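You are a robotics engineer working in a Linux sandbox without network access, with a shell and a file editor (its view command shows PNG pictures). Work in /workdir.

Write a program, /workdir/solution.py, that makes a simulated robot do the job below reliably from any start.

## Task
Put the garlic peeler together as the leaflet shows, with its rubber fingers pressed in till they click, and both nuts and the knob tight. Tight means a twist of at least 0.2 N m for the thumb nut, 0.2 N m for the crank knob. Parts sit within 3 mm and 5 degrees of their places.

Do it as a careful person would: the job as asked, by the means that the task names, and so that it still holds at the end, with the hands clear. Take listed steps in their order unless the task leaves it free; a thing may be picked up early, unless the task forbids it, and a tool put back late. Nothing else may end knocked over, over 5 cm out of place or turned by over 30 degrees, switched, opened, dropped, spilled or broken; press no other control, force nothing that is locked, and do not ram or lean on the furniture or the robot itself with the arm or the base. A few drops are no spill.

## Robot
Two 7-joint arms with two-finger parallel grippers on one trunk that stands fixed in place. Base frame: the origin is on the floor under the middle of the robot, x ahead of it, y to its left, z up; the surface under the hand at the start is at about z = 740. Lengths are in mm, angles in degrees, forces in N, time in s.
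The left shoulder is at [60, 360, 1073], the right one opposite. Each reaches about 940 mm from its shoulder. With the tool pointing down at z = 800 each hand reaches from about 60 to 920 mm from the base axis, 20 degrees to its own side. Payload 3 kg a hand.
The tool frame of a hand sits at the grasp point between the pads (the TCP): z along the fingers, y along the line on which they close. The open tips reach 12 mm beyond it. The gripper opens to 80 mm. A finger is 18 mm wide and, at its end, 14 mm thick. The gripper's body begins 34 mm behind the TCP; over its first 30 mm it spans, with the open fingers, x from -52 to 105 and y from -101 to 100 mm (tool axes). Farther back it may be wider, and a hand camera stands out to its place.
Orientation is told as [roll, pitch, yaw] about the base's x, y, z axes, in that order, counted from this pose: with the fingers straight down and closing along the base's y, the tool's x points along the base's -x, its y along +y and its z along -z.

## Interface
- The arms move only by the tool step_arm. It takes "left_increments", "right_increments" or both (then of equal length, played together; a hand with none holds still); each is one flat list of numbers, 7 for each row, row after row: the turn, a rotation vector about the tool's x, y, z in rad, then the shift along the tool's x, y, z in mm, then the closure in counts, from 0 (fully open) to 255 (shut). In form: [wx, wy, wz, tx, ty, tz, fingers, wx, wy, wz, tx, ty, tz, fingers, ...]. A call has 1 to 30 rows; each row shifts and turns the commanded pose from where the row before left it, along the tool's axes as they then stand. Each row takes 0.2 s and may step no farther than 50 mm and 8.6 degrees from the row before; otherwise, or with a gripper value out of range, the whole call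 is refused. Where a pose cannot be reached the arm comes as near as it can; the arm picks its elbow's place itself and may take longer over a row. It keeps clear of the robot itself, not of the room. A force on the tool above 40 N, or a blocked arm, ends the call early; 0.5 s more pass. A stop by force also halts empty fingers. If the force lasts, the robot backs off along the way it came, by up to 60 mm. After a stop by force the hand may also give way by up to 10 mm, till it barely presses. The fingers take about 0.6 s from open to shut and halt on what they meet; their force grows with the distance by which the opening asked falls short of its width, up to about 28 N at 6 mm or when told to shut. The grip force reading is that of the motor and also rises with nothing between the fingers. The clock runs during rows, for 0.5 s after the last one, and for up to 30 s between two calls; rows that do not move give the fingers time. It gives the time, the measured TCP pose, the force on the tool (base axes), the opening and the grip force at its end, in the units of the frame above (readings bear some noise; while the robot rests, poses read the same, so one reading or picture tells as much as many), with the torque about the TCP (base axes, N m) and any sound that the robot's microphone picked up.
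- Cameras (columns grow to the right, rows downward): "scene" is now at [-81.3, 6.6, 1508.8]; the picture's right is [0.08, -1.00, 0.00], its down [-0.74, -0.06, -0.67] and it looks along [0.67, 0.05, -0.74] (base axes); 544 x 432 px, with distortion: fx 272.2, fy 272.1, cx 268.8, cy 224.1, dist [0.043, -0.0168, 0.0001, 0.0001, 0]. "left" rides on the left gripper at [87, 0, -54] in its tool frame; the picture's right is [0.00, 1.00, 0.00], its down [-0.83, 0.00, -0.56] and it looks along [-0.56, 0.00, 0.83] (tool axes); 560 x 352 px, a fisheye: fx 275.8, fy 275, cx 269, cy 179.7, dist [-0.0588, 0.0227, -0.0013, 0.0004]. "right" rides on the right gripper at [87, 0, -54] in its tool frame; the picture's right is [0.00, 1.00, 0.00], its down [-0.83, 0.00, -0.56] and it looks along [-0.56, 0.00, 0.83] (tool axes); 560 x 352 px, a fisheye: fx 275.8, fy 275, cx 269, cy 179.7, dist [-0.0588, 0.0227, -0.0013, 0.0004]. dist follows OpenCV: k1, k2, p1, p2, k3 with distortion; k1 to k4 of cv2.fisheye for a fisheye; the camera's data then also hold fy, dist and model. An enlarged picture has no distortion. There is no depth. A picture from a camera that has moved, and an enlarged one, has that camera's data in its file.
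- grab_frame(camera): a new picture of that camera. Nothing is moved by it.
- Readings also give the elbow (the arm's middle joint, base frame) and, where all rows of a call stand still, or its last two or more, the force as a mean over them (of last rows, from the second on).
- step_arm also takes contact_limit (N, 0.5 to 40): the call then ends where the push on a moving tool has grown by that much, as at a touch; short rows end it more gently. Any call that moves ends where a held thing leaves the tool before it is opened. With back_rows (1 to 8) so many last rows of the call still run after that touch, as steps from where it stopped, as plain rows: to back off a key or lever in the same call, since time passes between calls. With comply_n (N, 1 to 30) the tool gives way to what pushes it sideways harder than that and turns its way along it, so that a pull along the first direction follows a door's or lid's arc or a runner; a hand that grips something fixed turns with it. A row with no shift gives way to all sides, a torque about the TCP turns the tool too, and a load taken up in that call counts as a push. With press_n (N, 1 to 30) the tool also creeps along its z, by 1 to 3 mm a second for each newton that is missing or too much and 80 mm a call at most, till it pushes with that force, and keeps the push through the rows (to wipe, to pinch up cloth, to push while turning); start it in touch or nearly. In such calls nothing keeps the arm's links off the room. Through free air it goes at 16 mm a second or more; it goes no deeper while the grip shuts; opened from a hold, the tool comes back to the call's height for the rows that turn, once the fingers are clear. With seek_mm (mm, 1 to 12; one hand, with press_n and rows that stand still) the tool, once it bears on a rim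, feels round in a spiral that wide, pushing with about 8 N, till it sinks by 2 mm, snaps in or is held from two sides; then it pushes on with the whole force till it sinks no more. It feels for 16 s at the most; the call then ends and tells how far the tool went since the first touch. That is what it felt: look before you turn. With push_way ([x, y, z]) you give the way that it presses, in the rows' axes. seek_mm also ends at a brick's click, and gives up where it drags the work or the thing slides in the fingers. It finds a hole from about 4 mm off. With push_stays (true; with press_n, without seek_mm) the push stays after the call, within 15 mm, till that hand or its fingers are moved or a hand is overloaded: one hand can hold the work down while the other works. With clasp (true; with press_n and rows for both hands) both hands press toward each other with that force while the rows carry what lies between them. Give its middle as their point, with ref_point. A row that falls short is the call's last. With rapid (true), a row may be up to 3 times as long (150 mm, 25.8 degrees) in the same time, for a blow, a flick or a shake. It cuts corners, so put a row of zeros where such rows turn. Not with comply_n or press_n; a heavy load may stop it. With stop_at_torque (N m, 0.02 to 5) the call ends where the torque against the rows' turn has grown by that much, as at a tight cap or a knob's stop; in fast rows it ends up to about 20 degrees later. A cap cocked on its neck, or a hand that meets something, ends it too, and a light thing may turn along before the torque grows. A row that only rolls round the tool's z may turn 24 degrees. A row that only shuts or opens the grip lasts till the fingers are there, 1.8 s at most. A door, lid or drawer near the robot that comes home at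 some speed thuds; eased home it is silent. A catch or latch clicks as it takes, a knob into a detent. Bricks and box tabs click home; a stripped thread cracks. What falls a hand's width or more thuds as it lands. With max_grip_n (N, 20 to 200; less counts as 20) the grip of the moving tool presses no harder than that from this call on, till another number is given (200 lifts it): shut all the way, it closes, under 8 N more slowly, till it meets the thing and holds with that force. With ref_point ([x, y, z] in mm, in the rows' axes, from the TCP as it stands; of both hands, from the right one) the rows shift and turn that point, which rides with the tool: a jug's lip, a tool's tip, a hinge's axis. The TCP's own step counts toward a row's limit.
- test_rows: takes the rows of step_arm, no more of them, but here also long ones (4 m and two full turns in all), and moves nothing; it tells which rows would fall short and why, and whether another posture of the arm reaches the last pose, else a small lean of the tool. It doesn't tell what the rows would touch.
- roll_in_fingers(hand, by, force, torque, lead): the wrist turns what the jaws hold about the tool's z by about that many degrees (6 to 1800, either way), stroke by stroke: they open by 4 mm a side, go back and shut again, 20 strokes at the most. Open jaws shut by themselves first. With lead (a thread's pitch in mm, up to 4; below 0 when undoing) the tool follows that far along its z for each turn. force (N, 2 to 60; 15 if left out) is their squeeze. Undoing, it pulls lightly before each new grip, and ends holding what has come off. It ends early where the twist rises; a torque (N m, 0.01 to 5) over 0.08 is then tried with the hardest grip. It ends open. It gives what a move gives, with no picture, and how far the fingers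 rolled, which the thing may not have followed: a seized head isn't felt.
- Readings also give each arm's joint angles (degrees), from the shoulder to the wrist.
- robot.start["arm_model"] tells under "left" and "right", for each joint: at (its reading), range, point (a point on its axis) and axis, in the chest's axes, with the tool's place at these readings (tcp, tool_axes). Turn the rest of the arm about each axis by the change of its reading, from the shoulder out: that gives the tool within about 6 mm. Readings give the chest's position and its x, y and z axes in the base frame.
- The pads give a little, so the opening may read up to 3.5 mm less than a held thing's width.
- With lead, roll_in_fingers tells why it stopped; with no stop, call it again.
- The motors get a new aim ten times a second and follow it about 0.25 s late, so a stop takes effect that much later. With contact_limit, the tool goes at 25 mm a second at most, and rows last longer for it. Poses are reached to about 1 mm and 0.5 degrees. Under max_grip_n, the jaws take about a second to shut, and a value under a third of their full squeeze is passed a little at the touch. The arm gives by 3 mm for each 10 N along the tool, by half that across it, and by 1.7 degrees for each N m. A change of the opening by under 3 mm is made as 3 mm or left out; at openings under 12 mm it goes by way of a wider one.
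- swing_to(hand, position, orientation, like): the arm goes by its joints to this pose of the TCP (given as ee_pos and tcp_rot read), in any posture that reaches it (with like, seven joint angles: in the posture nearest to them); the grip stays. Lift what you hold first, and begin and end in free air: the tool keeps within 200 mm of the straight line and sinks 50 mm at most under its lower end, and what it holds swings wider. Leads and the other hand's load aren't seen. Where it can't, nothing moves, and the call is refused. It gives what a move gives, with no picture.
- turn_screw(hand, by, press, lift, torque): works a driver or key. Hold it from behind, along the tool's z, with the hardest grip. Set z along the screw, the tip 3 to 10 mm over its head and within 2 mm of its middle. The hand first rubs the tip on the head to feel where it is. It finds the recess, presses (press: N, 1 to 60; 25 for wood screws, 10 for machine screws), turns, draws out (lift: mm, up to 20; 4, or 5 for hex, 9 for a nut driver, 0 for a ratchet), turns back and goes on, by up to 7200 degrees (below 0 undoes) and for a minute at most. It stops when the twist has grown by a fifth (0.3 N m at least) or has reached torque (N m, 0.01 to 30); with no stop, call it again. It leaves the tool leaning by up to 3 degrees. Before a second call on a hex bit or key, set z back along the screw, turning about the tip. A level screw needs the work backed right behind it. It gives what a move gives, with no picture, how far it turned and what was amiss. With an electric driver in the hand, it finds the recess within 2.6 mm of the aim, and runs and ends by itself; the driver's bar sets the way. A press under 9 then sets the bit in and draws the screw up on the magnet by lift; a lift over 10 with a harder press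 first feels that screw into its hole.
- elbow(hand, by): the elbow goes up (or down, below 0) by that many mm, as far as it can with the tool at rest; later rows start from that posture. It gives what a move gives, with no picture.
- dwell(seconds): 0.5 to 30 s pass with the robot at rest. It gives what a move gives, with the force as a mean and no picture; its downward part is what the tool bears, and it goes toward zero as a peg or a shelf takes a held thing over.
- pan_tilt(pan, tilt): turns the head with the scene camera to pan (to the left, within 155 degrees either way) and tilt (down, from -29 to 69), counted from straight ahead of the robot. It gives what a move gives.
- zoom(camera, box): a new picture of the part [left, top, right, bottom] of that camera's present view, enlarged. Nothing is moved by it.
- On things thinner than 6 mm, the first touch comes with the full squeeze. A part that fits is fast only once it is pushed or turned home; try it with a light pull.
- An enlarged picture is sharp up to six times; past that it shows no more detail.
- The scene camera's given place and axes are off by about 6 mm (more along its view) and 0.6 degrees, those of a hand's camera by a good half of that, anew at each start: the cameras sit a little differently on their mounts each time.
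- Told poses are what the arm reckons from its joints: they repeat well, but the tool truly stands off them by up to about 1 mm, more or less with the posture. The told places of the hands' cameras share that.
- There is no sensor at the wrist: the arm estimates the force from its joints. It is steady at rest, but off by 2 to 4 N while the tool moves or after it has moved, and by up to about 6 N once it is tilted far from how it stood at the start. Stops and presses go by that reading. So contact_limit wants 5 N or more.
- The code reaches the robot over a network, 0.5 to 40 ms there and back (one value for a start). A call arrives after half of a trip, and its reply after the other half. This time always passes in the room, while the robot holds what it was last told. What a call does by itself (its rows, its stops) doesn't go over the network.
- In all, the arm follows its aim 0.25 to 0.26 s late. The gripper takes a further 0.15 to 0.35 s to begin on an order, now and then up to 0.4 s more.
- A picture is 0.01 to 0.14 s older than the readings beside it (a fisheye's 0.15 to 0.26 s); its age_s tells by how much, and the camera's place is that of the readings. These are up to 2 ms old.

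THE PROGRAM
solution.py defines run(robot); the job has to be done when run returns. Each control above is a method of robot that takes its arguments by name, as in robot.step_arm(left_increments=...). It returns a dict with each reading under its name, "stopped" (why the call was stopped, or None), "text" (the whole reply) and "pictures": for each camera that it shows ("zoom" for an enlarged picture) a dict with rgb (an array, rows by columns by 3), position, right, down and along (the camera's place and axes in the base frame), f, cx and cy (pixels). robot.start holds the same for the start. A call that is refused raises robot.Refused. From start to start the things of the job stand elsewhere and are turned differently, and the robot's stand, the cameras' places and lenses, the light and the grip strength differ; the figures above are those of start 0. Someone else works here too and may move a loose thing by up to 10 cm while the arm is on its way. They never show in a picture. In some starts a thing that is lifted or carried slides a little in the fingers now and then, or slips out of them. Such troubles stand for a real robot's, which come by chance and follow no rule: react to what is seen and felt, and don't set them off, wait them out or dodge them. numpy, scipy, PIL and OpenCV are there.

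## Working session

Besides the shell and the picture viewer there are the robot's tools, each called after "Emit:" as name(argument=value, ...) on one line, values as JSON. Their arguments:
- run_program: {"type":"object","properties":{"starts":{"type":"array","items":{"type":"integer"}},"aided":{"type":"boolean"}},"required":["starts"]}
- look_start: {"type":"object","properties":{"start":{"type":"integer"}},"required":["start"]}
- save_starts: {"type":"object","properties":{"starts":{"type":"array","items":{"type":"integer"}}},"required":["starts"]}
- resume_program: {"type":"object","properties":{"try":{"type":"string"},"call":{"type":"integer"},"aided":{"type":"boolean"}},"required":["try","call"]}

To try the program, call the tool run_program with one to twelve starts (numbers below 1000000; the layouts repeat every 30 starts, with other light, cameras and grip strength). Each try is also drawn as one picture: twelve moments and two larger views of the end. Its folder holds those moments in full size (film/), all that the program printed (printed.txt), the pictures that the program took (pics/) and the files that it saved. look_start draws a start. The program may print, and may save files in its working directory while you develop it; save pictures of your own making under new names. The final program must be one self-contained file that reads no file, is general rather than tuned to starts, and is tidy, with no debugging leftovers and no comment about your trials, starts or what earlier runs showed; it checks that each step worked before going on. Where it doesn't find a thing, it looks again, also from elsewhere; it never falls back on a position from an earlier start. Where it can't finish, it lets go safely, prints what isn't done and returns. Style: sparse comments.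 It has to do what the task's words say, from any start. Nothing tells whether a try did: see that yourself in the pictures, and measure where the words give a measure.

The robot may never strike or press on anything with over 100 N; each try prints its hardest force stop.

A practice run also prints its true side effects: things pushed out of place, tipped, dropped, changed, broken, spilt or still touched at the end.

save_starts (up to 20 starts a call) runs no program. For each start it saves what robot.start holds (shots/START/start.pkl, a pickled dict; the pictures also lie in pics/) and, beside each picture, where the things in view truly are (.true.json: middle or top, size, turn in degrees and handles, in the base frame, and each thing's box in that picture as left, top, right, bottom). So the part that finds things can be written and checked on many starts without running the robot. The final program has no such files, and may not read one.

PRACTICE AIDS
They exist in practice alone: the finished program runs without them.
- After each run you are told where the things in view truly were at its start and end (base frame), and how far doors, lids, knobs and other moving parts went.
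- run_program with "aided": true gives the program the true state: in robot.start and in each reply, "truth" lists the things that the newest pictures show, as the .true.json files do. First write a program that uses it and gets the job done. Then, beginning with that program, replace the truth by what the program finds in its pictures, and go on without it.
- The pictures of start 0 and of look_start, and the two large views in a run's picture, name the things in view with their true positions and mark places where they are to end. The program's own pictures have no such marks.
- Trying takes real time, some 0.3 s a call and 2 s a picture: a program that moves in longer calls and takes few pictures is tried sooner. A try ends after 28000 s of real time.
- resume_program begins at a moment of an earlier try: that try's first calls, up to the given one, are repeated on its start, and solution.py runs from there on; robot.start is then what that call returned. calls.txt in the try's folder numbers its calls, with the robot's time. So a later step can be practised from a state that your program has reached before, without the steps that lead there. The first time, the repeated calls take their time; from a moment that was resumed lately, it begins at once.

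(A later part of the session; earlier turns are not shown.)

```bash
cd /workdir; cat src/e_plan.py
```

```text
# ---------------------------------------------------------------- choosing grips

Grip = namedtuple('Grip', 'tool width cost')
Plan = namedtuple('Plan', 'arm grip pose goal cost')
PLAY = 10.0


def pinches(x, z, width, yaws=(0,), pitches=(0, 15, -12, 30), frame=np.eye(4), cost=0.0):
    rise = {p: 12 * np.cos(np.radians(p)) + 9 * np.sin(np.radians(abs(p))) - 12 for p in pitches}
    return [Grip(frame @ shift(x, 0, z + rise[p]) @ facing(yaw, p), width, cost + abs(p) / 25)
            for yaw in yaws for p in pitches]


def finger_pinches():
    """Across a lying finger or by its ends, also askew."""
    grips = []
    for skew in (0, 15, -15, 30, -30):
        width = 15 / np.cos(np.radians(skew)) + 18 * np.tan(np.radians(abs(skew)))
        for x in (0, 8, -7, 15):
            grips += pinches(x, 6.1, width, (skew, skew + 180), (0, 15, -12, 30, 42), LYING,
                             abs(skew) / 12 + abs(x) / 20)
    for skew in (0, 9, -9, 18, -18, 27, -27):
        for aside in (0, 3, -3) if abs(skew) < 20 else (0,):
            grips += pinches(aside, 6.1, 40, (0, 180), (0, 15, -12, 30), LYING @ turn('z', 90 + skew),
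                             0.3 + abs(skew) / 10 + abs(aside) / 5)
    return grips


GRIPS = {
    'pan': [Grip(shift(0, 75.6 * s, 20.5) @ facing(0, 0, -17 * s), 1.5, 0) for s in (1, -1)],
    'rotor': pinches(0, 26, 28, range(0, 60, 10)),
    'finger': pinches(-9, 6.1, 14, pitches=(0,), frame=LYING),
    'shaft': pinches(0, 59, 14, (0, 15, 30, 45), (0, 15, -12)),
    'drum': [Grip(shift(0, 67.1 * s, 71.5) @ facing(0, 44), 4.7, 0) for s in (1, -1)],
    'bar': [grip for x in (0, 20, -20, 40, -40) for grip in pinches(x, 13, 38, cost=abs(x) / 50)],
    'nut': pinches(0, 15.5, 27, pitches=(0,)),
    'bush': pinches(0, 23.5, 28),
    'crank': pinches(3, 13.7, 25.2, pitches=(0, -12)),
    'knob': pinches(0, 15.5, 27, pitches=(0,)),
}
# further grips that serve only to bring a part to a better place
SHIFTING_GRIPS = {
    'finger': finger_pinches(),
    'nut': pinches(0, 14, 28, (0, 15, 30, 45), (0, 15, -12, 30, 42), cost=0.2),
    'bush': pinches(0, 20, 28, pitches=(42,)),
    'crank': pinches(20, 13.7, 24, (0,), (0, -12)) + pinches(3, 13.7, 25.2, (0, 180), (15, 30))
             + pinches(HANDLE, 40, 22, range(0, 360, 30), cost=1.5),
    'knob': pinches(0, 15, 28, (0, 15, 30, 45), (0, 15, -12, 30, 42), cost=0.2),
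}
UPRIGHT_FINGER = Grip(shift(z=35) @ turn('x', 180), 14, 0)
SYMMETRY = {'pan': 15, 'rotor': 60, 'finger': 360, 'shaft': 60, 'drum': 15, 'bar': 180, 'nut': 60,
            'bush': 15, 'crank': 360, 'knob': 60}


def any_grip(thing):
    return GRIPS[thing.kind] + SHIFTING_GRIPS.get(thing.kind, [])


def turned(T, step):
    return [T @ turn('z', a) for a in range(0, 360, step)]


def suppose(thing, pose, question):
    """The answer to a question if the thing had that pose."""
    actual, thing.pose = thing.pose, pose
    try:
        return question()
    finally:
        thing.pose = actual


def effort(arm, tool, opening, thing, rise):
    """The cost of coming straight down to a pose, to take the thing or with the thing in hand."""
    gap = 30.0
    for z in (0, 12, 28, 50, 80, 120):
        gap = min(gap, arm.cell.clearance(shift(z=z) @ tool, opening, [thing]))
        if gap < 1:
            return np.inf
    failures = sum(norm(T[:3, 3] - tool[:3, 3]) < 5 and angle_between(T, tool) < 7 for T in arm.cell.shunned)
    return max(arm.strain(tool), arm.strain(shift(z=rise) @ tool)) + 3 / gap + 1.5 * failures


def easiest(arm, poses, grip, thing, rise=100, bound=np.inf):
    best = (bound, None)
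    for strain, T in sorted(((arm.strain(T @ grip.tool), T) for T in poses), key=lambda pair: pair[0]):
        if strain + 0.1 >= best[0]:
            break
        best = min(best, (effort(arm, T @ grip.tool, grip.width + PLAY, thing, rise), T), key=lambda pair: pair[0])
    return best


def choose(arms, thing, goals, grips, rise=100):
    """The best arm and grip for bringing a thing to one of the goals, or just for lifting it."""
    best = Plan(None, None, None, None, np.inf)
    poses = turned(thing.pose, SYMMETRY[thing.kind])
    for grip in sorted(grips, key=lambda grip: grip.cost):
        for arm in arms:
            bound = best.cost - grip.cost - 0.1
            if bound < 0.15:
                return best
            pick, pose = easiest(arm, poses, grip, thing, bound=bound)
            if pose is None:
                continue
            place, goal = easiest(arm, goals, grip, thing, rise, bound + 0.1 - pick) if goals else (0.1, pose)
            if goal is not None:
                best = Plan(arm, grip, pose, goal, pick + place + grip.cost)
    return best if best.arm else None


def viewpoint(arm, tool, subject, shape, T):
    """A clear pose, turned like the tool, from which the camera sees the shape well and steeply."""
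    centre, points = apply(T, shape.centre), apply(T, shape.points[::3])
    least = max(135, 2.3 * shape.radius)
    best = (np.inf, None)
    for extra, slant, aside in [(e, s, a) for e in (0, 35, 75, 130) for s in (0, 12, 24) for a in (0, 22, -22)]:
        cost = extra / 250 + slant / 80 + abs(aside) / 120
        if cost >= best[0]:
            continue
        distance = least + extra
        angle = min(np.degrees(np.arctan(shape.radius / distance)) + 6 + slant, 45)
        ray = (turn('x', aside) @ turn('y', -angle))[:3, 2]
        U = shift(*(centre - apply(tool, arm.eye[:3, 3] + distance * ray))) @ tool
        cost += arm.strain(U) / 3
        if cost < best[0] and arm.room(U) > 12:
            view = arm.preview(U, subject)
            cost += 2 * (1 - view.unhidden(points, view.project(points)).mean())
            best = min(best, (cost, U), key=lambda pair: pair[0])
    if best[1] is None:
        raise Trouble(f'there is no place from which to look at the {subject.kind}')
    return best[1]
```

```bash
cd /workdir; cat src/f_job.py src/g_steps.py
```

```text
# ---------------------------------------------------------------- the job

COUNTS = {'finger': 6, 'nut': 2}
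FOUND = 0.4
# what a part sits on, its height over that, how far over its place it first meets something, and is clear of all
SEATS = {
    'pan': ('base', 14, 11, 34),
    'rotor': ('base', 25, 17, 24),
    'finger': ('rotor', 2, 8, 14),
    'shaft': ('rotor', 20.5, 14.1, 30),
    'drum': ('base', 18.5, 18, 124),
    'bar': ('base', 92, 24, 48),
    'nut': ('base', 102, 14, 22),
    'bush': ('shaft', 46.5, 28, 48),
    'crank': ('shaft', 64.5, 11, 30),
    'knob': ('shaft', 74.5, 13, 22),
}


class Workbench(Cell):
    """Finding, taking and putting down."""

    def scene_views(self):
        for arm in self.arms:
            arm.park()
        self.call('pan_tilt', pan=3, tilt=50)
        self.call('dwell', seconds=0.5)
        whole = View(self.robot.grab_frame(camera='scene')['pictures']['scene'], self.scene)
        views = []
        for xs in ((190, 560), (540, 980)):
            for ys in ((-660, -180), (-200, 280), (260, 740)):
                uv = whole.project([(x, y, z) for x in xs for y in ys for z in (TABLE, TABLE + 60)])
                low, high = np.maximum(uv.min(0) - 2, 0), np.minimum(uv.max(0) + 2, whole.rgb.shape[1::-1])
                views.append(View(self.zoom(self.scene, low, high), self.scene))
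        return views

    def take_stock(self, views):
        """Renews what is known of the loose things."""
        chart = Chart(views)
        self.top = chart
        self.things = [thing for thing in self.things if thing.fitted]
        self.things += filter(None, [chart.leaflet()])
        for thing in self.things:
            chart.account(thing)
        for kind in PATCHES:
            for _ in range(COUNTS.get(kind, 1) - len(self.all(kind))):
                thing = chart.find(kind)
                if thing:
                    thing.riders = [part for part in belongings(thing) if not self.all(part.kind)]
                    self.things += [thing] + thing.riders

    def first(self, kind):
        if not self.all(kind):
            raise Trouble(f'the {kind} is not to be seen')
        return self.all(kind)[0]

    def get_bearings(self):
        """Finds everything, and the errors in the three cameras' mounts."""
        views = self.scene_views()
        self.take_stock(views)
        marks = sorted([self.first('rotor'), self.first('block')], key=lambda thing: -thing.place[1])
        marks.append(self.first('base'))
        seen = [(self.top.clearest(thing.place), thing.shape, thing.pose) for thing in marks]
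        for arm, thing in zip(self.arms, marks):
            self.calibrate_hand(arm, thing)
            if arm.sign * marks[2].place[1] >= 0:
                self.measure(arm, marks[2], facing(0), span=35)
            arm.park()
        misfit, _ = calibrate(self.scene, seen, [thing.pose for thing in marks])
        if misfit > 4:
            raise Trouble('the cameras disagree')
        self.take_stock(views)

    def calibrate_hand(self, arm, thing):
        sightings = []
        azimuth = arm.coordinates(thing.pose @ facing(0))[1]
        for yaw, pitch in ((60, 0), (0, 25), (-30, 0), (-120, 0)):
            tool = facing(azimuth + yaw * arm.sign, pitch)
            eye = tool @ arm.eye
            tool = shift(*(thing.place - eye[:3, 3] - (140 + 1.3 * thing.shape.radius) * eye[:3, 2])) @ tool
            if arm.strain(tool) < np.inf and arm.room(tool) > 25:
                arm.travel(tool)
                view, _ = arm.look(apply(thing.pose, thing.shape.points), 14 if sightings else 35, thing)
                T, share = locate(view, thing.shape, thing.pose, 14 if sightings else 35, 6, (9, 9, 9, 1, 1, 3))
                if share < FOUND:
                    raise Lost(thing, 'is not where it was')
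                thing.move(resting(thing.kind, *T[:2, 3], bearing(T[:, 0])))
                sightings.append((view, thing.shape, T))
        misfit, T = calibrate(arm.camera, sightings)
        if len(sightings) < 3 or misfit > 1.5:
            raise Trouble(f'the {arm.side} camera could not be checked')
        thing.move(T)

    def spot(self, arm, thing, span, sweep, shape=None, offset=np.eye(4), earlier=None):
        """Looks at a thing from where the hand is; an earlier view adds the height."""
        shape = shape or thing.shape
        T = thing.pose @ offset
        view, _ = arm.look(apply(T, shape.points), span + 4, thing)
        twist = 3.0 if shape.period or thing.kind == 'finger' else 0.01
        frame = shift(*apply(T, shape.centre))
        slack = (6, 6, 1, 0.01, 0.01, twist)
        tries = [T]
        if thing.kind == 'finger' and not thing.fitted and not earlier:
            tries.append(T @ LYING @ turn('z', 180) @ inv(LYING))
        U, share = max((locate(view, shape, U, span, sweep * (twist > 1), slack) for U in tries), key=lambda f: f[1])
        if share < FOUND:
            raise Lost(thing, 'is not where it was')
        if earlier and norm(apply(U, shape.centre)[:2] - frame[:2, 3]) < 2.5:
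            U, _ = refine([earlier, view], shape, U, frame, (6, 6, 3, 0.01, 0.01, twist), 1.5)
        thing.move(U @ inv(offset))
        return view

    def measure(self, arm, thing, tool, span=12, shape=None, offset=np.eye(4)):
        shape = shape or thing.shape
        arm.travel(viewpoint(arm, tool, thing, shape, thing.pose @ offset))
        return self.spot(arm, thing, span, 30 if shape.period == 60 else 14, shape, offset)

    def take(self, thing, planner):
        """Lifts a thing as the planner says, once it has been seen from close by."""
        plan = planner()
        arm = plan.arm
        arm.other.park()
        arm.open(plan.grip.width + PLAY, wait=False)
        view = self.measure(arm, thing, plan.pose @ plan.grip.tool)
        plan = planner()
        if plan.arm is not arm:
            return self.take(thing, planner)
        thing.pose = plan.pose
        arm.open(plan.grip.width + PLAY, wait=False)
        rise = apply(thing.pose, thing.cloud)[:, 2].max() + 26 - (thing.pose @ plan.grip.tool)[2, 3]
        arm.travel(shift(z=max(rise, 36)) @ thing.pose @ plan.grip.tool)
        self.spot(arm, thing, 5, 5, earlier=view)
        tool = thing.pose @ plan.grip.tool
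        arm.glide(shift(z=max(rise, 36) - 10) @ tool)
        arm.trim(shift(z=max(rise, 36) - 10) @ tool)
        if not arm.slide((0, 0, tool[2, 3] - arm.pose[2, 3]), 5, contact_limit=9):
            arm.slide((0, 0, 60))
            raise Lost(thing, 'could not be reached')
        arm.hold = inv(arm.pose) @ thing.pose
        arm.shut()
        if abs(arm.width - plan.grip.width) > 4.5:
            self.let_go(arm, plan.grip.width + PLAY)
            raise Lost(thing, 'was not gripped')
        for other in self.things:
            other.riders = [rider for rider in other.riders if rider is not thing]
        thing.riders = []
        arm.load = thing
        arm.slide((0, 0, 25), 6, 0)
        arm.slide((0, 0, 20), 10, 3)
        self.check_hold(arm)
        return plan

    def let_go(self, arm, opening, rise=60):
        if arm.load:
            arm.load.pose = arm.pose @ arm.hold
        arm.open(opening)
        arm.slide((0, 0, 20), 7, 0)
        arm.slide((0, 0, rise - 20))

    def check_hold(self, arm):
        """Sees how the part sits in the fingers."""
        thing = arm.load
        view, tool = arm.look(apply(arm.pose @ arm.hold, thing.shape.points), 8, thing)
        twist = 3.0 if thing.shape.period or thing.kind == 'finger' else 1.0
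        T, share = locate(view, thing.shape, tool @ arm.hold, 3, 3, (3, 2, 0.3, 1, 2, twist), tool)
        if share < FOUND:
            raise Trouble(f'the {thing.kind} is not seen in the hand')
        arm.hold = inv(tool) @ T

    def lower(self, arm, goal, contact, force=9, beyond=1.5):
        """Lowers the load into its place; returns how far over it the load has stopped."""
        tool = goal @ inv(arm.hold)
        tip = arm.hold[:3, 3]
        arm.glide(shift(z=contact + 3.5) @ tool, 8)
        arm.trim(shift(z=contact + 3.5) @ tool, tip)
        arm.slide((0, 0, tool[2, 3] - beyond - arm.pose[2, 3]), 1.5, contact_limit=force)
        return apply(arm.pose, tip)[2] - goal[2, 3]

    def set_aside(self, thing, usable):
        """Moves a thing to a free place from which it can be used."""
        grips = SHIFTING_GRIPS.get(thing.kind, GRIPS[thing.kind])
        pose, middle = thing.pose, (thing.cloud.min(0) + thing.cloud.max(0)) / 2
        size = norm(thing.cloud - middle, axis=1).max()
        spots = []
        for x in range(300, 720, 20):
            for y in range(-400, 401, 20):
                around = np.vstack([ring(r, TABLE + 10, x, y) for r in (1, size / 2, size, size + 12)])
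                gap = self.gap(around, [thing])
                if gap > 3 and self.top.on_table(around):
                    spots.append((np.hypot(x - 480, y) / 400 + np.hypot(*(pose[:2, 3] - (x, y))) / 800 - gap / 40, x, y))
        for _, x, y in sorted(spots)[:80]:
            for yaw in (0, 45, -45, 90, -90):
                T = resting(thing.kind, x, y, yaw)
                thing.pose = T = shift(*((x, y) - apply(T, middle)[:2])) @ T
                then = usable()
                thing.pose = pose
                goals = turned(T, SYMMETRY[thing.kind])
                if then and then.cost < 1.5 and choose(self.arms, thing, goals, grips):
                    plan = self.take(thing, lambda: required(choose(self.arms, thing, goals, grips), thing))
                    return self.put_down(plan.arm, plan.goal)
        raise Trouble(f'the {thing.kind} is out of reach')

    def put_down(self, arm, goal):
        arm.travel(shift(z=30) @ goal @ inv(arm.hold))
        self.check_hold(arm)
        self.lower(arm, goal, 2, beyond=1)
        self.let_go(arm, arm.width + PLAY)


def required(plan, thing):
    if not plan:
        raise Trouble(f'the {thing.kind} is out of reach')
    return plan


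class Assembly(Workbench):
    """The steps of the leaflet."""

    def goals(self, kind):
        """The poses that a part of this kind may take next."""
        seat = self.first(SEATS[kind][0])
        T = seat.pose @ shift(z=SEATS[kind][1])
        if kind in ('finger', 'nut'):
            places = [T @ shift(*p) for p in (ROTOR_HOLES if kind == 'finger' else ((POST, 0), (-POST, 0)))]
            taken = [thing.place for thing in self.all(kind) if thing.fitted]
            places = [U for U in places if all(norm(U[:2, 3] - p[:2]) > 15 for p in taken)]
            return turned(max(places, key=lambda U: U[0, 3]), 20)
        return turned(T, {'crank': 60, 'knob': 20}.get(kind, SYMMETRY[kind]))

    def sight_seat(self, arm, kind, goal):
        """Measures what the part is to sit on; returns the goal as corrected."""
        seat = self.first(SEATS[kind][0])
        relative = inv(seat.pose) @ goal
        tool = goal @ inv(arm.hold)
        view = self.measure(arm, seat, tool)
        if kind in ('pan', 'rotor'):
            view = self.measure(arm, seat, tool, 4, SHAPES['boss'])
        if kind == 'nut':
            view = self.measure(arm, seat, tool, 4, SHAPES['stud'], shift(relative[0, 3]))
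        return seat.pose @ relative

    def planner(self, thing):
        if thing.kind != 'finger':
            return choose(self.arms, thing, self.goals(thing.kind), GRIPS[thing.kind], SEATS[thing.kind][3] + 20)
        givers = [arm.other for arm in self.arms if self.pressing(arm)[0] < np.inf]
        return choose(givers, thing, None, GRIPS['finger'])

    def pressing(self, arm):
        return easiest(arm, self.goals('finger'), UPRIGHT_FINGER, rise=60)

    def fetch(self, kind):
        loose = [thing for thing in self.all(kind) if not thing.fitted]
        if not loose:
            raise Trouble(f'a {kind} is not to be seen')
        plans = [self.planner(thing) for thing in loose]
        plan, thing = min(zip(plans, loose), key=lambda pair: pair[0].cost if pair[0] else np.inf)
        if not plan:
            self.set_aside(thing, lambda: self.planner(thing))
        plan = self.take(thing, lambda: required(self.planner(thing), thing))
        if kind == 'finger':
            self.hand_over(plan.arm)
            return plan.arm.other, self.pressing(plan.arm.other)[1]
        return plan.arm, plan.goal

    def hand_over(self, giver):
        """Passes a finger to the other hand, which takes it from behind so that it can press it in."""
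        taker, thing = giver.other, giver.load
        for z, x in [(z, x) for z in range(830, 980, 30) for x in (470, 430, 510)]:
            offer = shift(x, 0, z) @ facing(-90 * giver.sign, -45)
            reach = offer @ giver.hold @ UPRIGHT_FINGER.tool
            if giver.room(offer) > 15 and self.clearance(reach, 30, [thing]) > 15:
                break
        giver.travel(offer)
        self.check_hold(giver)
        thing.pose = giver.pose @ giver.hold
        reach = thing.pose @ UPRIGHT_FINGER.tool
        taker.open(28, wait=False)
        taker.travel(reach @ shift(z=-130))
        views = []
        for back in ((-45, 0, -70), (0, 0, -30)):
            taker.glide(reach @ shift(*back), 30)
            views.append(taker.look(apply(thing.pose, thing.shape.points), 8, thing)[0])
            thing.pose, share = locate(views[-1], thing.shape, thing.pose, 4, 0, (3, 3, 1.5, 1, 1, 0.01), reach)
            if share < FOUND:
                raise Trouble('the finger is not seen by the other hand')
        thing.pose, _ = refine(views, thing.shape, thing.pose, reach, (3, 3, 3, 2, 2, 0.01), 1.5)
        reach = thing.pose @ UPRIGHT_FINGER.tool
        taker.glide(reach @ shift(z=-22))
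        taker.trim(reach @ shift(z=-22))
        if not taker.slide(reach[:3, 3] - taker.pose[:3, 3], 4, contact_limit=8):
            raise Trouble('the hands met')
        taker.hold = inv(taker.pose) @ thing.pose
        taker.shut()
        if taker.width < 8:
            raise Trouble('the other hand missed the finger')
        giver.open(28)
        taker.load = thing
        giver.slide(-giver.pose[:3, 2] * 30, 8, 0)
        giver.slide(-giver.pose[:3, 2] * 90, 40, 0)
        giver.park()
        self.check_hold(taker)

    def fit(self, kind):
        arm, goal = self.fetch(kind)
        thing = arm.load
        seat, _, contact, clear = SEATS[kind]
        goal = self.sight_seat(arm, kind, goal)
        arm.travel(shift(z=clear) @ goal @ inv(arm.hold))
        self.check_hold(arm)
        arm.glide(shift(z=clear) @ goal @ inv(arm.hold))
        if kind == 'finger':
            left = self.lower(arm, goal, contact, 30, 8)
        elif kind in ('nut', 'knob'):
            left = self.lower(arm, goal, contact)
        else:
            left = self.lower(arm, goal, contact)
        print(kind, 'left', left, arm.read('force'))
        if left > 3.5 and kind not in ('nut', 'knob', 'drum'):
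            way = [float(v) for v in -arm.pose[2, :3]]
            if True:
                arm.play([], 3, press_n=10, seek_mm=3, push_way=way)
            else:
                arm.play([], 10, press_n=8, comply_n=2, push_way=way)
            arm.aim = arm.pose
            print('then', (arm.pose @ arm.hold)[:3, 3] - goal[:3, 3], angle_between(arm.pose @ arm.hold, goal))
        if kind in ('nut', 'knob'):
            arm.load = None
            for _ in range(3):
                self.call('roll_in_fingers', hand=arm.side, by=900, force=20, torque=0.35, lead=1.5)
                print(self.reading['stopped'], arm.read('moment'), arm.read('tcp_rot'))
                if self.reading['stopped']:
                    break
            arm.aim = arm.pose
            thing.pose = goal
        self.let_go(arm, arm.girth + PLAY + 2)
        thing.pose = goal
        thing.fitted = True
        self.first(seat).riders.append(thing)
        self.first('base').fitted = True
        self.measure(arm, thing, arm.pose, 5)
        thing.pose = goal


UPRIGHT_FINGER = Grip(shift(z=35) @ turn('x', 180), 14, 0)
STEPS = ['pan', 'rotor'] + ['finger'] * 6 + ['shaft', 'drum', 'bar', 'nut', 'nut', 'bush', 'crank', 'knob']


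def run(robot):
    job = Assembly(robot)
    job.get_bearings()
    for kind in STEPS:
        job.fit(kind)
```

```bash
cd /workdir; cat dev/hook.py dev/mk.py dev/truth.py dev/ov.py; cat /tmp/k2.py; cat /tmp/f1.py
```

```text
# ======== DEV HOOKS
import os, pickle, json, time, traceback
np.set_printoptions(suppress=True, linewidth=160, precision=2)
class _D: n=0; k=0; t0=time.time(); job=None; truth=None
def _desc(T): return '%s yaw %.1f lean %.1f'%(T[:3,3].round(1),bearing(T[:,2] if 60<lean(T)<120 else T[:,0]),lean(T))
def _name(shape): return next((k for k,s in SHAPES.items() if s is shape),'?')
class _Robot:
    def __init__(s,r): s.r=r; s.start=r.start; s.Refused=r.Refused; _D.truth=r.start.get('truth')
    def __getattr__(s,name):
        def f(**a):
            out=getattr(s.r,name)(**a); _D.n+=1
            if out.get('truth'): _D.truth=out['truth']
            if name in('zoom','grab_frame'): return out
            h=a.get('hand') or ('left' if 'left_increments' in a else 'right')
            extra=[l for l in out['text'].split('\n') if not l.startswith(('t:','left','right','chest','head pan'))]
            opts={k:v for k,v in a.items() if 'increments' not in k}
            if VERBOSE or extra or out['stopped'] or (opts and name!='pan_tilt'):
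                e=(np.array(out[h+'_ee_pos'])-_D.job.arms[h=='right'].aim[:3,3]).round(1).tolist() if _D.job else ''
                print(('  #%d t%.0f %s %s %s p%s e%s F%s w%.1f %s %s'%(_D.n,out['t'],name.replace('step_arm',''),h[0],opts or '',out[h+'_ee_pos'],e,np.round(out[h+'_force']).astype(int).tolist(),out[h+'_grip_width'],np.round(out[h+'_joint angles']).astype(int).tolist() if VERBOSE and len(a.get(h+'_increments',''))>70 and not opts or name in('elbow','swing_to','roll_in_fingers') else '',' | '.join(extra))).replace(', ',' '))
            return out
        return f
def _save(view,shape,T,T0,label):
    im=np.clip(view.rgb*1.3,0,255).astype(np.uint8)
    for u in view.outline(shape,T,200)[1]: cv2.circle(im,(int(u[0]*8),int(u[1]*8)),8,(0,255,255),-1,cv2.LINE_AA,3)
    cv2.putText(im,label,(4,16),0,.55,(255,255,255),2); cv2.putText(im,label,(4,16),0,.55,(0,0,0),1)
    os.makedirs('o',exist_ok=True); cv2.imwrite('o/%03d.jpg'%_D.k,im[...,::-1])
_locate=locate
def locate(view,shape,T,span,sweep,slack,frame=None):
    U,share=_locate(view,shape,T,span,sweep,slack,frame)
    if view.camera.name!='scene':
        _D.k+=1; F=shift(*apply(T,shape.centre)) if frame is None else frame
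        d=inv(F)@U@inv(T)@F; who=traceback.extract_stack()[-2].name.strip('<>')
        if who=='genexpr': who='spot'
        _save(view,shape,U,T,'%d %s %s %s %.2f'%(_D.k,view.camera.name,who,_name(shape),share))
        st=dict(view.__dict__); st.pop('image'); st['camera']=(view.camera.name,view.camera.mount); st['rgb']=cv2.imencode('.png',view.rgb)[1]
        pickle.dump((st,_name(shape),T,span,sweep,slack,frame,U),open('o/%03d.pkl'%_D.k,'wb'))
        print('  [%d] %s %s %s share %.2f d%s r%s -> %s'%(_D.k,view.camera.name[0],who,_name(shape),share,d[:3,3].round(1),Rotation.from_matrix(d[:3,:3]).as_rotvec(degrees=True).round(1),_desc(U)))
    return U,share
_refine=refine
def refine(views,shape,T,frame,slack,reach):
    U,share=_refine(views,shape,T,frame,slack,reach)
    if len(views)>1: print('      both %.2f d%s -> %s'%(share,(inv(frame)@U@inv(T)@frame)[:3,3].round(1),_desc(U)))
    return U,share
_calibrate=calibrate
def calibrate(camera,sightings,known=None):
    r=_calibrate(camera,sightings,known); m=camera.mount
    print('  calib',camera.name,'misfit %.2f'%r[0],m[:3,3],Rotation.from_matrix(m[:3,:3]).as_rotvec(degrees=True),_desc(r[1])); return r
def _dump(job,step):
    th=job.things
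    st=dict(step=step,call=_D.n,things=[(t.kind,t.pose.tolist(),t.fitted,[th.index(r) for r in t.riders if r in th]) for t in th],scene=job.scene.mount.tolist(),
        arms=[(a.camera.mount.tolist(),a.eye.tolist(),a.counts,a.parked,a.home.tolist()) for a in job.arms],table=cv2.convexHull(cv2.findNonZero(job.top.table)).tolist(),
        start={k:job.robot.start[k] for k in('arm_model','chest position')},lens=[{k:np.array(v).tolist() for k,v in a.lens.items() if k!='rgb'} for a in job.arms])
    json.dump(st,open('state%02d.json'%step,'w'))
def _load(robot,st):
    robot.start=dict(robot.start); robot.start.update(st['start'])
    robot.start['pictures']={s:dict(l,rgb=np.zeros((352,560,3),np.uint8)) for s,l in zip(('left','right'),st['lens'])}
    job=Assembly(robot); _D.n=st['call']
    job.things=[Thing(k,np.array(p)) for k,p,f,r in st['things']]
    for t,(k,p,f,r) in zip(job.things,st['things']): t.fitted=f; t.riders=[job.things[i] for i in r]
    job.scene.mount=np.array(st['scene'])
    for a,(m,e,c,p,h) in zip(job.arms,st['arms']): a.camera.mount=np.array(m); a.eyes=[np.array(e)]*20; a.counts=c; a.parked=p; a.home=np.array(h)
    job.top=Chart.__new__(Chart); job.top.table=np.zeros(Chart.SIZE[::-1],np.uint8); cv2.fillConvexPoly(job.top.table,np.array(st['table'],np.int32),1)
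    return job
import builtins
_log=open('log.txt','w')
def print(*a,**k):
    builtins.print(*a,file=_log,flush=True)
    if not str(a[0]).startswith(('  ','things','==')): builtins.print(*a)
def run(robot):
    robot=_Robot(robot)
    try:
        if STATE: job=_D.job=_load(robot,STATE)
        else:
            job=_D.job=Assembly(robot); job.get_bearings()
            print('things',[(t.kind,t.place.round().astype(int).tolist()[:2]) for t in job.things])
        for i in range(STATE['step'] if STATE else 0,LAST):
            _dump(job,i); print('== step',i,STEPS[i],'call',_D.n,'t %.0f'%job.reading['t'],'real %.0f'%(time.time()-_D.t0))
            job.fit(STEPS[i])
        _dump(job,LAST)
    except Exception:
        print(traceback.format_exc()[-900:])
import sys,glob,json
# usage: mk.py final | mk.py LAST [statefile] [v]
src=''.join(open(f).read() for f in sorted(glob.glob('/workdir/src/[a-z]_*.py')))
a=sys.argv[1:]
if a[0]!='final':
    st=next((json.load(open(x)) for x in a if x.endswith('.json')),None)
    for x in a:
        if x.startswith('from='): st['step']=int(x[5:])
    src+=open('/workdir/dev/hook.py').read()+'\nLAST=%d\nVERBOSE=%s\nSTATE=%r\n'%(int(a[0]),'v' in a,st)
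    for x in a:
        if x.endswith('.py'): src+=open(x).read()
    if st: print('resume call',st['call'])
open('/workdir/solution.py','w').write(src); compile(src,'solution.py','exec')
import glob,pickle,json,time,sys
exec(''.join(open(f).read() for f in sorted(glob.glob('/workdir/src/[a-z]_*.py'))))
np.set_printoptions(suppress=True,precision=1,linewidth=170)
NAMES={'peeler base':'base','skin pan':'pan','peeler rotor':'rotor','drive shaft':'shaft','peeling drum':'drum','bearing bar':'bar','brass bush':'bush','peeler crank':'crank','rubber finger':'finger','thumb nut':'nut'}
def surveyed(s):
    class R: start=pickle.load(open(f'/workdir/shots/{s}/start.pkl','rb'))
    job=Assembly(R()); f=f'/tmp/sv{s}.pkl'
    import os
    if os.path.exists(f):
        th,tab=pickle.load(open(f,'rb')); job.things=[Thing(k,p) for k,p in th]; job.top=Chart.__new__(Chart); job.top.table=tab
    else:
        P=pickle.load(open(glob.glob(f'/workdir/runs/007_start{s}/pics.pkl')[0] if glob.glob(f'/workdir/runs/007_start{s}/pics.pkl') else f'/workdir/runs/024_start{s}/pics.pkl','rb')); job.take_stock([View(p,job.scene) for p in P[1:]])
        pickle.dump(([(t.kind,t.pose) for t in job.things],job.top.table),open(f,'wb'))
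    return job
def load(run,k):
    st,name,T,span,sweep,slack,frame,U=pickle.load(open(sorted(glob.glob('/workdir/runs/%s*/o/%03d.pkl'%(run,k)))[0],'rb'))
    v=View.__new__(View); v.__dict__.update(st); c=Camera(st['camera'][0]); c.mount=st['camera'][1]; v.camera=c
    v.rgb=cv2.imdecode(st['rgb'],1); v.image=cv2.GaussianBlur(v.rgb.astype(np.float32),(0,0),1.0)
    return v,name,T,span,sweep,slack,frame,U
def state(path,s):
    class R: start=pickle.load(open(f'/workdir/shots/{s}/start.pkl','rb'))
    st=json.load(open(path)); job=Assembly(R())
    job.things=[Thing(k,np.array(p)) for k,p,f,r in st['things']]
    for t,(k,p,f,r) in zip(job.things,st['things']): t.fitted=f; t.riders=[job.things[i] for i in r]
    job.top=Chart.__new__(Chart); job.top.table=np.zeros(Chart.SIZE[::-1],np.uint8); cv2.fillConvexPoly(job.top.table,np.array(st['table'],np.int32),1)
    return job
import sys,glob; sys.path[:0]=['/workdir']
from mont import mont
d=sorted(glob.glob('/workdir/runs/%s*'%sys.argv[1]))[0]; ks=[]
for x in sys.argv[2:]:
    a,_,b=x.partition('-'); ks+=range(int(a),int(b or a)+1)
cols=2 if len(ks)<=4 else 3 if len(ks)<=6 else 4 if len(ks)<=12 else 5
mont('/workdir/v/a.png',['%s/o/%03d.jpg'%(d,k) for k in ks],cols,min(1,1500/560/cols))
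import glob,pickle,json,time,sys
exec(''.join(open(f).read() for f in sorted(glob.glob('/workdir/src/[a-z]_*.py'))))
np.set_printoptions(suppress=True,precision=1)
for s in map(int,sys.argv[1:]):
    class R: start=pickle.load(open(f'shots/{s}/start.pkl','rb'))
    job=Assembly(R()); P=pickle.load(open(f'runs/007_start{s}/pics.pkl','rb'))
    job.take_stock([View(p,job.scene) for p in P[1:]]); out=[];t0=time.time()
    for kind in STEPS:
        loose=[t for t in job.all(kind) if not t.fitted]; plans=[job.planner(t) for t in loose]
        plan,thing=min(zip(plans,loose),key=lambda p:p[0].cost if p[0] else np.inf)
        if len(sys.argv)==2: print(kind,[p and (p.arm.side,round(p.cost,2)) for p in plans],flush=True)
        if not plan:
            rec=[]
            job.take=lambda th,pl:pl()
            def pd(arm,goal): thing.pose=goal; rec.append('RELAY(%s>%s)'%(arm.side[0],goal[:2,3].round()))
            job.put_down=pd; p0=thing.place[:2].round()
            try: job.set_aside(thing,lambda:job.planner(thing))
            except Trouble as e: out.append('FAIL %s %s'%(kind,p0)); thing.fitted=True; thing.pose=job.goals(kind)[0]; continue
            out+=[str(p0)]+rec; plan=job.planner(thing)
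        out.append('%s:%s%.1f'%(kind,plan.arm.side[0],plan.cost))
        for o in job.things: o.riders=[r for r in o.riders if r is not thing]
        thing.pose=job.pressing(plan.arm.other)[1] if kind=='finger' else plan.goal; thing.fitted=True
    print(s,'%.0fs'%(time.time()-t0),' '.join(out))
exec(open('/workdir/dev/truth.py').read())
tiles=[]
for s in (0,2,3,6,7,8,13,14,15,16,17,18):
    job=surveyed(s)
    b=job.first('base')
    job.first('pan').pose=b.pose@shift(z=14); job.first('rotor').pose=b.pose@shift(z=25)
    fs=job.all('finger')
    for f in fs:
        p=choose(job.arms,f,None,GRIPS['finger'])
        if p: continue
        q=choose(job.arms,f,None,SHIFTING_GRIPS['finger'])
        g=GRIPS['finger'][0]; T=f.pose@g.tool
        near=[(t.kind,round(t.distance(apply(T,np.vstack(jaws(26)))).min()),round(t.distance(apply(T,PALM)).min())) for t in job.things if t is not f]
        print(s,f.place[:2].round(),'shift' if q else 'NONE',[round(a.strain(T),1) for a in job.arms],[n for n in near if min(n[1:])<4])
        if q: continue
        im=np.full((300,300,3),255,np.uint8); c=apply(f.pose,(0,0,20))
        for t in job.things:
            for x,hx,hy,bore,r,lo,hi in t.body:
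                P=apply(t.pose,np.vstack([ring(r,z,x) if r else oblong(hx,hy,z)+(x,0,0) for z in (lo,hi)]))
                uv=cv2.convexHull((150-(P[:,[1,0]]-c[[1,0]])*1.2).astype(np.int32)); h=P[:,2].max()-740
                cv2.polylines(im,[uv],True,(0,0,255) if h>38 else (0,140,255) if t is f else (0,0,0),1)
        cv2.putText(im,'%d %s'%(s,c[:2].round()),(3,12),0,.45,(0,0,0)); cv2.rectangle(im,(0,0),(299,299),(200,200,200)); tiles.append(im)
while len(tiles)%5: tiles.append(np.zeros_like(im))
cv2.imwrite('/workdir/v/a.png',np.vstack([np.hstack(tiles[i:i+5]) for i in range(0,len(tiles),5)]))
```

```bash
cd /workdir; ls runs | tail -40; cat dev/xlib.py
```

```text
003_start0
004_start0
005_start0
006_start0
007_start0
007_start13
007_start14
007_start15
007_start16
007_start17
007_start18
007_start2
007_start3
007_start6
007_start7
007_start8
008_start0
009_start0
010_start0
011_start0
012_start0
013_start0
014_start0
015_start0
016_start0
017_start0
018_start0
019_start0
020_start0
021_start0
022_start0
023_start0
024_start1
024_start10
024_start11
024_start12
024_start19
024_start4
024_start5
024_start9
import numpy as np, pickle, time, cv2
from scipy.spatial.transform import Rotation as Rot
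D0=np.diag([-1.,1,-1])
def rz(a): return Rot.from_euler('z',a,degrees=True).as_matrix()
def ry(a): return Rot.from_euler('y',a,degrees=True).as_matrix()
def rx(a): return Rot.from_euler('x',a,degrees=True).as_matrix()
def R_of(rpy): return Rot.from_euler('xyz',rpy,degrees=True).as_matrix()@D0
def ori(yaw,tilt=0): return rz(yaw)@ry(tilt)@D0
class X:
    def __init__(s,robot):
        s.r=robot; s.last=robot.start; s.g={h:int(np.clip(255*(1-robot.start[h+'_grip_width']/80),0,255)) for h in('left','right')}; s.pics=[]
    def pose(s,h): return np.array(s.last[h+'_ee_pos'],float),R_of(s.last[h+'_tcp_rot'])
    def rows(s,h,p,R,step=40,g=None):
        p0,R0=s.pose(h); p=np.array(p,float)
        rv=Rot.from_matrix(R0.T@R).as_rotvec()
        n=int(max(1,np.ceil(np.linalg.norm(p-p0)/step),np.ceil(np.linalg.norm(rv)/0.14)))
        out=[];Rk=R0
        for k in range(n):
            out+=list(rv/n)+list(Rk.T@(p-p0)/n)+[s.g[h] if g is None else g]
            Rk=Rk@Rot.from_rotvec(rv/n).as_matrix()
        return [float(v) for v in out]
    def step(s,h,rows,**k):
        t=time.time()
        s.last=s.r.step_arm(**{h+'_increments':rows},**k); s.dt=time.time()-t
        return s.last
    def go(s,h,p,R,step=40,g=None,**k):
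        if g is not None: s.g[h]=g
        r=s.rows(h,p,R,step)+[0,0,0,0,0,0,s.g[h]]*3
        for i in range(0,len(r),210): s.step(h,r[i:i+210],**k)
        p1,R1=s.pose(h)
        print(h,'go',np.round(p,1),'err',np.round(p1-p,1),np.round(np.degrees(Rot.from_matrix(R1@R.T).as_rotvec()),1),'F',s.last[h+'_force'],s.last['stopped'],'dt %.1f'%s.dt,'t',s.last['t'])
        return s.last
    def snap(s,h,box=None,tag=''):
        t=time.time()
        r=s.r.grab_frame(camera=h) if box is None else s.r.zoom(camera=h,box=[float(b) for b in box])
        p=dict(r['pictures'][h if box is None else 'zoom']); p['tag']=tag;p['cam']=h
        if h!='scene': p['pose']=s.pose(h)
        p['truth']=r.get('truth')
        s.pics.append(p); return p
    def save(s,n='pics.pkl'): pickle.dump(s.pics,open(n,'wb'))
CP=np.array([87.,0,-54]); 
CA=np.array([[0,1,0],[-0.8264,0,-0.5631],[-0.5631,0,0.8264]]).T
def fish(v):
    r=np.hypot(v[0],v[1])+1e-9; t=np.arctan2(r,v[2]); d=t*(1-0.0588*t*t+0.0227*t**4-0.0013*t**6)
    return np.array([269+275.8*d*v[0]/r,179.7+275*d*v[1]/r])
def look(x,h,pt,rad,tag=''):
    p,R=x.pose(h); v=(R@CA).T@(np.array(pt)-p-R@CP)
    c=fish(v); r=276*rad/np.linalg.norm(v)
    b=[max(0,c[0]-r),max(0,c[1]-r),min(560,c[0]+r),min(352,c[1]+r)]
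    return x.snap(h,b,tag)
def view(x,h,pt,d,yaw,tilt=0):
    R=ori(yaw,tilt); p=np.array(pt)-d*(R@CA[:,2])-R@CP
    p0,R0=x.pose(h)
    x.go(h,p,R)
```

View /workdir/start0/pics/000_scene.png

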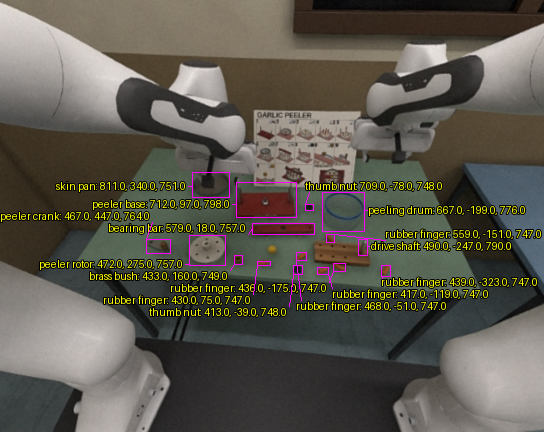

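```bash
cd /workdir; ls -t /tmp/x*.py | head; cat /tmp/x3.py; for r in 021 022 023; do echo "--- $r"; cut -c1-260 runs/${r}_start0/log.txt | tail -32; done
```

```text
/tmp/x4.py
/tmp/x3.py
/tmp/x2.py
/tmp/x1.py

def fit(self,kind):
    arm=self.arms[0]; h=arm.other
    arm.counts=int(255*(1-42/80)); arm.aim=arm.pose
    T=shift(713,96.3,877)@facing(-16+360)
    arm.glide(T); arm.trim(T)
    arm.shut()
    for k in range(14):
        arm.play([arm.aim@turn('z',a) for a in ((2,4) if k<6 else (5,10,15))],2)
        print(k,arm.read('tcp_rot'),arm.read('moment'),arm.read('force'),arm.width,'|',h.read('force'),h.read('ee_pos'),[l for l in self.reading['text'].split('\n') if 'heard' in l or 'stopped' in l])
        if k%2: self.zoom(self.scene,(215,150),(285,210))
Assembly.fit=fit
--- 021
== step 15 knob call 337 t 578 real 121
  [1] l spot knob share 0.86 d[-0.2 -0.5  0.2] r[0.  0.  3.4] -> [484.8  50.  740.2] yaw 23.6 lean 0.0
  [2] l spot knob share 0.85 d[0.  0.5 0.2] r[ 0.  0. -0.] -> [484.9  50.5 740.4] yaw -36.4 lean 0.0
      both 0.59 d[ 0.  -0.5 -0.2] -> [484.9  50.  740.2] yaw -36.3 lean 0.0
  #345 t590  l {'contact_limit': 9} p[484.6 50.3 755.6] e[-0.1 0.5 -0.3] F[-1 -1 1] w39.5  
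  [3] l check_hold knob share 0.94 d[ 0.5  0.4 -0. ] r[-0.  -0.   0.1] -> [485.2  50.4 784.8] yaw -36.5 lean 0.4
  [4] l spot shaft share 0.58 d[-0.6 -0.9  0.1] r[ 0.  -0.   1.3] -> [711.5  95.9 785.9] yaw -82.0 lean 0.0
  [5] l check_hold knob share 0.94 d[-0.1 -0.   0. ] r[ 0.   0.1 -0. ] -> [712.   96.1 882. ] yaw -16.9 lean 0.2
  #357 t606  l {'contact_limit': 9} p[711.3 95.4 885.0] e[-0.2 -0.2 10.5] F[-2 0 1] w26.9  stopped in row 7 (left hand): the force on the tool changed by as much as was asked; the commanded pose now lies on the row's line as far along as the tool got
left 9.184806274519474
strain 0.004042702629779234 0.007714761213868081 room 2.738752493152738 3.608011396676602
[-15.3, 52.1, 29.2, 89.8, 64.4, 68.7, -133.0]
  #359 t618  r {'contact_limit': 8} p[694.3 17.2 883.4] e[-0.7 0.8 -0.4] F[0 -3 0] w0.0  
[ 0.46 -0.03 -0.2 ] 0.18345827337300472 [-6.9, 57.2, 32.5, 85.7, 67.4, 59.6, -133.1]
  #362 t660 roll_in_fingers l {'hand': 'left' 'by': 720 'force': 20 'torque': 0.35 'lead': 1.5} p[711.4 95.9 884.6] e[0.1 0.5 -0.4] F[-3 1 0] w42.0 [-8 46 38 88 -32 57 -157] fingers rolled: 720.0 | strokes: 5
None [-0.12, -0.42, 0.02] [-0.3, -0.1, 163.3] [0.7, -2.3, 0.1] [ 0.46 -0.03 -0.1 ]
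  #364 t711 roll_in_fingers l {'hand': 'left' 'by': 720 'force': 20 'torque': 0.35 'lead': 1.5} p[711.0 95.7 883.3] e[-0.3 0.3 -1.7] F[-1 1 0] w41.6 [-6 46 35 88 -31 57 -158] fingers rolled: 720.0 | strokes: 5
None [-0.1, -0.24, 0.05] [-0.9, -0.4, 163.2] [-0.7, -2.9, -0.5] [ 0.46 -0.03 -0.1 ]
  #366 t761 roll_in_fingers l {'hand': 'left' 'by': 720 'force': 20 'torque': 0.35 'lead': 1.5} p[711.1 95.7 883.2] e[-0.2 0.3 -1.8] F[0 0 0] w41.3 [-4 46 34 87 -30 58 -158] fingers rolled: 720.0 | strokes: 5
None [0.1, -0.17, -0.11] [-1.7, -0.7, 162.7] [0.8, -2.6, 1.0] [ 0.16 -0.13  0.  ]
  #368 t822 roll_in_fingers l {'hand': 'left' 'by': 720 'force': 20 'torque': 0.35 'lead': 1.5} p[714.3 93.9 884.9] e[3.0 -1.5 -0.1] F[-3 2 1] w40.9 [-4 45 34 87 -30 57 -158] fingers rolled: 720.0 | strokes: 5
None [-0.32, -0.32, -0.02] [-1.3, 0.0, 163.7] [-0.1, -2.3, -0.3] [ 0.16 -0.13 -0.1 ]
  #370 t880 roll_in_fingers l {'hand': 'left' 'by': 720 'force': 20 'torque': 0.35 'lead': 1.5} p[715.9 95.0 886.6] e[4.6 -0.4 1.6] F[-2 -1 0] w41.6 [-4 46 34 86 -30 57 -158] fingers rolled: 720.0 | strokes: 5
None [-0.01, -0.19, -0.01] [-1.0, -0.2, 163.6] [0.5, -3.9, -0.7] [ 0.16 -0.13  0.  ]
  #377 t894 elbow l {'hand': 'left' 'by': 400} p[715.4 94.3 946.2] e[-0.5 -0.7 -0.4] F[-2 2 0] w44.8 [15 36 10 86 -8 59 -170] 
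  [6] l spot knob share 0.67 d[ 2.3 -0.8  2.3] r[0.  0.  0.6] -> [713.8  95.1 862.7] yaw -16.4 lean 0.0
--- 022
head pan, tilt: [3.1, 49.9]
fingers rolled: 360.0
strokes: 3 [-0.07, -0.33, -0.08] [0.3, 0.3, 163.5] [0.3, -1.6, 0.0]
  #341 t947 roll_in_fingers l {'hand': 'left' 'by': 360 'force': 20 'torque': 0.35 'lead': 1.5} p[714.6 95.6 875.5] e[2.1 -0.8 -0.5] F[-1 2 -1] w42.0 [-5 46 35 88 -30 55 -158] fingers rolled: 360.0 | strokes: 3
-1.0, -2.8, 0.2]
right_mean force: [-1.41, -2.88, 0.29]
right_moment: [0.09, -0.33, 0.13]
right_grip_width: 0.0
right_gripper_force: 21.9
right_joint angles: [-7.2, 57.3, 33.0, 85.8, 67.1, 59.4, -133.1]
right_elbow: [367.0, -352.9, 1185.1]
chest position: [-0.1, 0.1, 1073.0]
chest axes: [[1.0, 0.0, 0.0], [0.0, 1.0, 0.0], [0.0, 0.0, 1.0]]
head pan, tilt: [3.1, 49.9]
fingers rolled: 360.0
strokes: 3 [-0.13, -0.25, 0.05] [0.4, 0.1, 164.0] [-1.0, -2.8, 0.2]
  #342 t980 roll_in_fingers l {'hand': 'left' 'by': 360 'force': 20 'torque': 0.35 'lead': 1.5} p[715.3 96.7 875.0] e[2.8 0.3 -1.0] F[-1 1 -1] w42.0 [-6 47 35 88 -30 55 -158] fingers rolled: 360.0 | strokes: 3
-0.6, -2.5, 0.2]
right_mean force: [-1.43, -2.61, 0.37]
right_moment: [0.17, -0.31, 0.16]
right_grip_width: 0.0
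right_gripper_force: 22.3
right_joint angles: [-7.2, 57.3, 33.0, 85.9, 67.1, 59.3, -133.1]
right_elbow: [367.2, -354.0, 1185.1]
chest position: [-0.1, 0.1, 1073.0]
chest axes: [[1.0, 0.0, 0.0], [0.0, 1.0, 0.0], [0.0, 0.0, 1.0]]
head pan, tilt: [3.1, 49.9]
fingers rolled: 360.0
strokes: 3 [-0.03, -0.27, 0.06] [0.8, 0.3, 164.4] [-0.6, -2.5, 0.2]
  #348 t993 elbow l {'hand': 'left' 'by': 400} p[715.0 96.4 935.2] e[-0.3 -0.3 0.2] F[0 0 0] w45.1 [10 36 15 88 -10 57 -168] 
  [1] l spot knob share 0.69 d[1.6 0.8 2.4] r[  0.    0.  -20.3] -> [713.6  96.6 862.4] yaw -20.3 lean 0.0
  [2] l spot knob share 0.67 d[-0.5 -0.1 -0.1] r[0.  0.  0.1] -> [713.1  96.5 862.3] yaw -20.2 lean 0.0
--- 023
== step 15 knob call 337 t 880 real 200
0 [0.2, 0.2, -19.1] [-0.37, -0.12, 0.24] [0.1, 2.8, 1.2] 26.9 | [-3.6, -2.4, -0.3] [692.4, 17.4, 883.6] []
1 [0.0, 0.1, -23.1] [-0.15, -0.18, 0.37] [-0.8, 2.3, 0.6] 26.9 | [-3.4, -2.7, -0.3] [692.5, 17.3, 883.6] []
2 [-0.3, 0.0, -27.3] [-0.1, -0.26, 0.12] [-0.7, 1.1, 0.3] 26.6 | [-2.8, -2.4, -0.4] [692.7, 17.2, 883.5] []
3 [-0.2, 0.0, -31.4] [-0.11, -0.25, 0.01] [-0.8, 1.6, -0.8] 26.2 | [-1.6, -2.0, -1.2] [693.6, 16.8, 883.3] []
4 [0.0, -0.3, -35.1] [-0.14, -0.16, 0.2] [-0.3, 0.8, -1.3] 26.2 | [-4.2, -3.8, -0.9] [692.6, 17.1, 883.5] []
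5 [0.0, 0.0, -39.1] [-0.3, -0.31, 0.28] [-1.2, 2.0, -2.1] 26.2 | [-4.8, -4.2, -0.9] [692.4, 17.1, 883.5] []
6 [-0.2, 0.0, -54.0] [-0.07, -0.32, 0.39] [-1.7, -0.1, -0.9] 26.2 | [-5.4, -4.3, -0.5] [692.2, 17.2, 883.6] []
7 [-0.3, -0.1, -69.0] [-0.03, -0.26, 0.44] [-2.0, 2.2, -2.2] 26.2 | [-6.6, -4.7, -0.7] [691.9, 17.3, 883.5] []
8 [-0.1, 0.2, -84.1] [0.03, -0.36, 0.33] [1.1, 1.0, -0.3] 26.9 | [-5.3, -4.6, -0.3] [692.5, 16.9, 883.6] []
9 [-0.1, -0.1, -99.4] [-0.42, -0.21, 0.03] [-1.2, 1.0, 2.0] 26.2 | [-0.8, -2.4, 0.1] [693.8, 17.2, 883.7] []
10 [0.0, 0.0, -114.1] [-0.05, -0.05, 0.36] [2.8, -0.8, 2.4] 26.9 | [-5.9, -4.2, 0.8] [692.4, 17.5, 883.7] []
11 [-0.4, 0.2, -129.3] [0.3, -0.25, 0.1] [0.5, -0.3, 0.7] 26.6 | [-2.3, -2.9, 0.5] [693.8, 16.6, 883.5] []
12 [-0.2, 0.2, -144.3] [0.26, -0.14, 0.25] [1.5, -2.8, 0.5] 26.9 | [-5.9, -3.5, 1.7] [692.2, 17.6, 884.2] []
13 [-0.4, -0.1, -159.2] [0.13, -0.04, 0.19] [-0.5, -1.9, 2.1] 26.6 | [-2.8, -2.6, 1.1] [693.2, 17.4, 884.3] []
```

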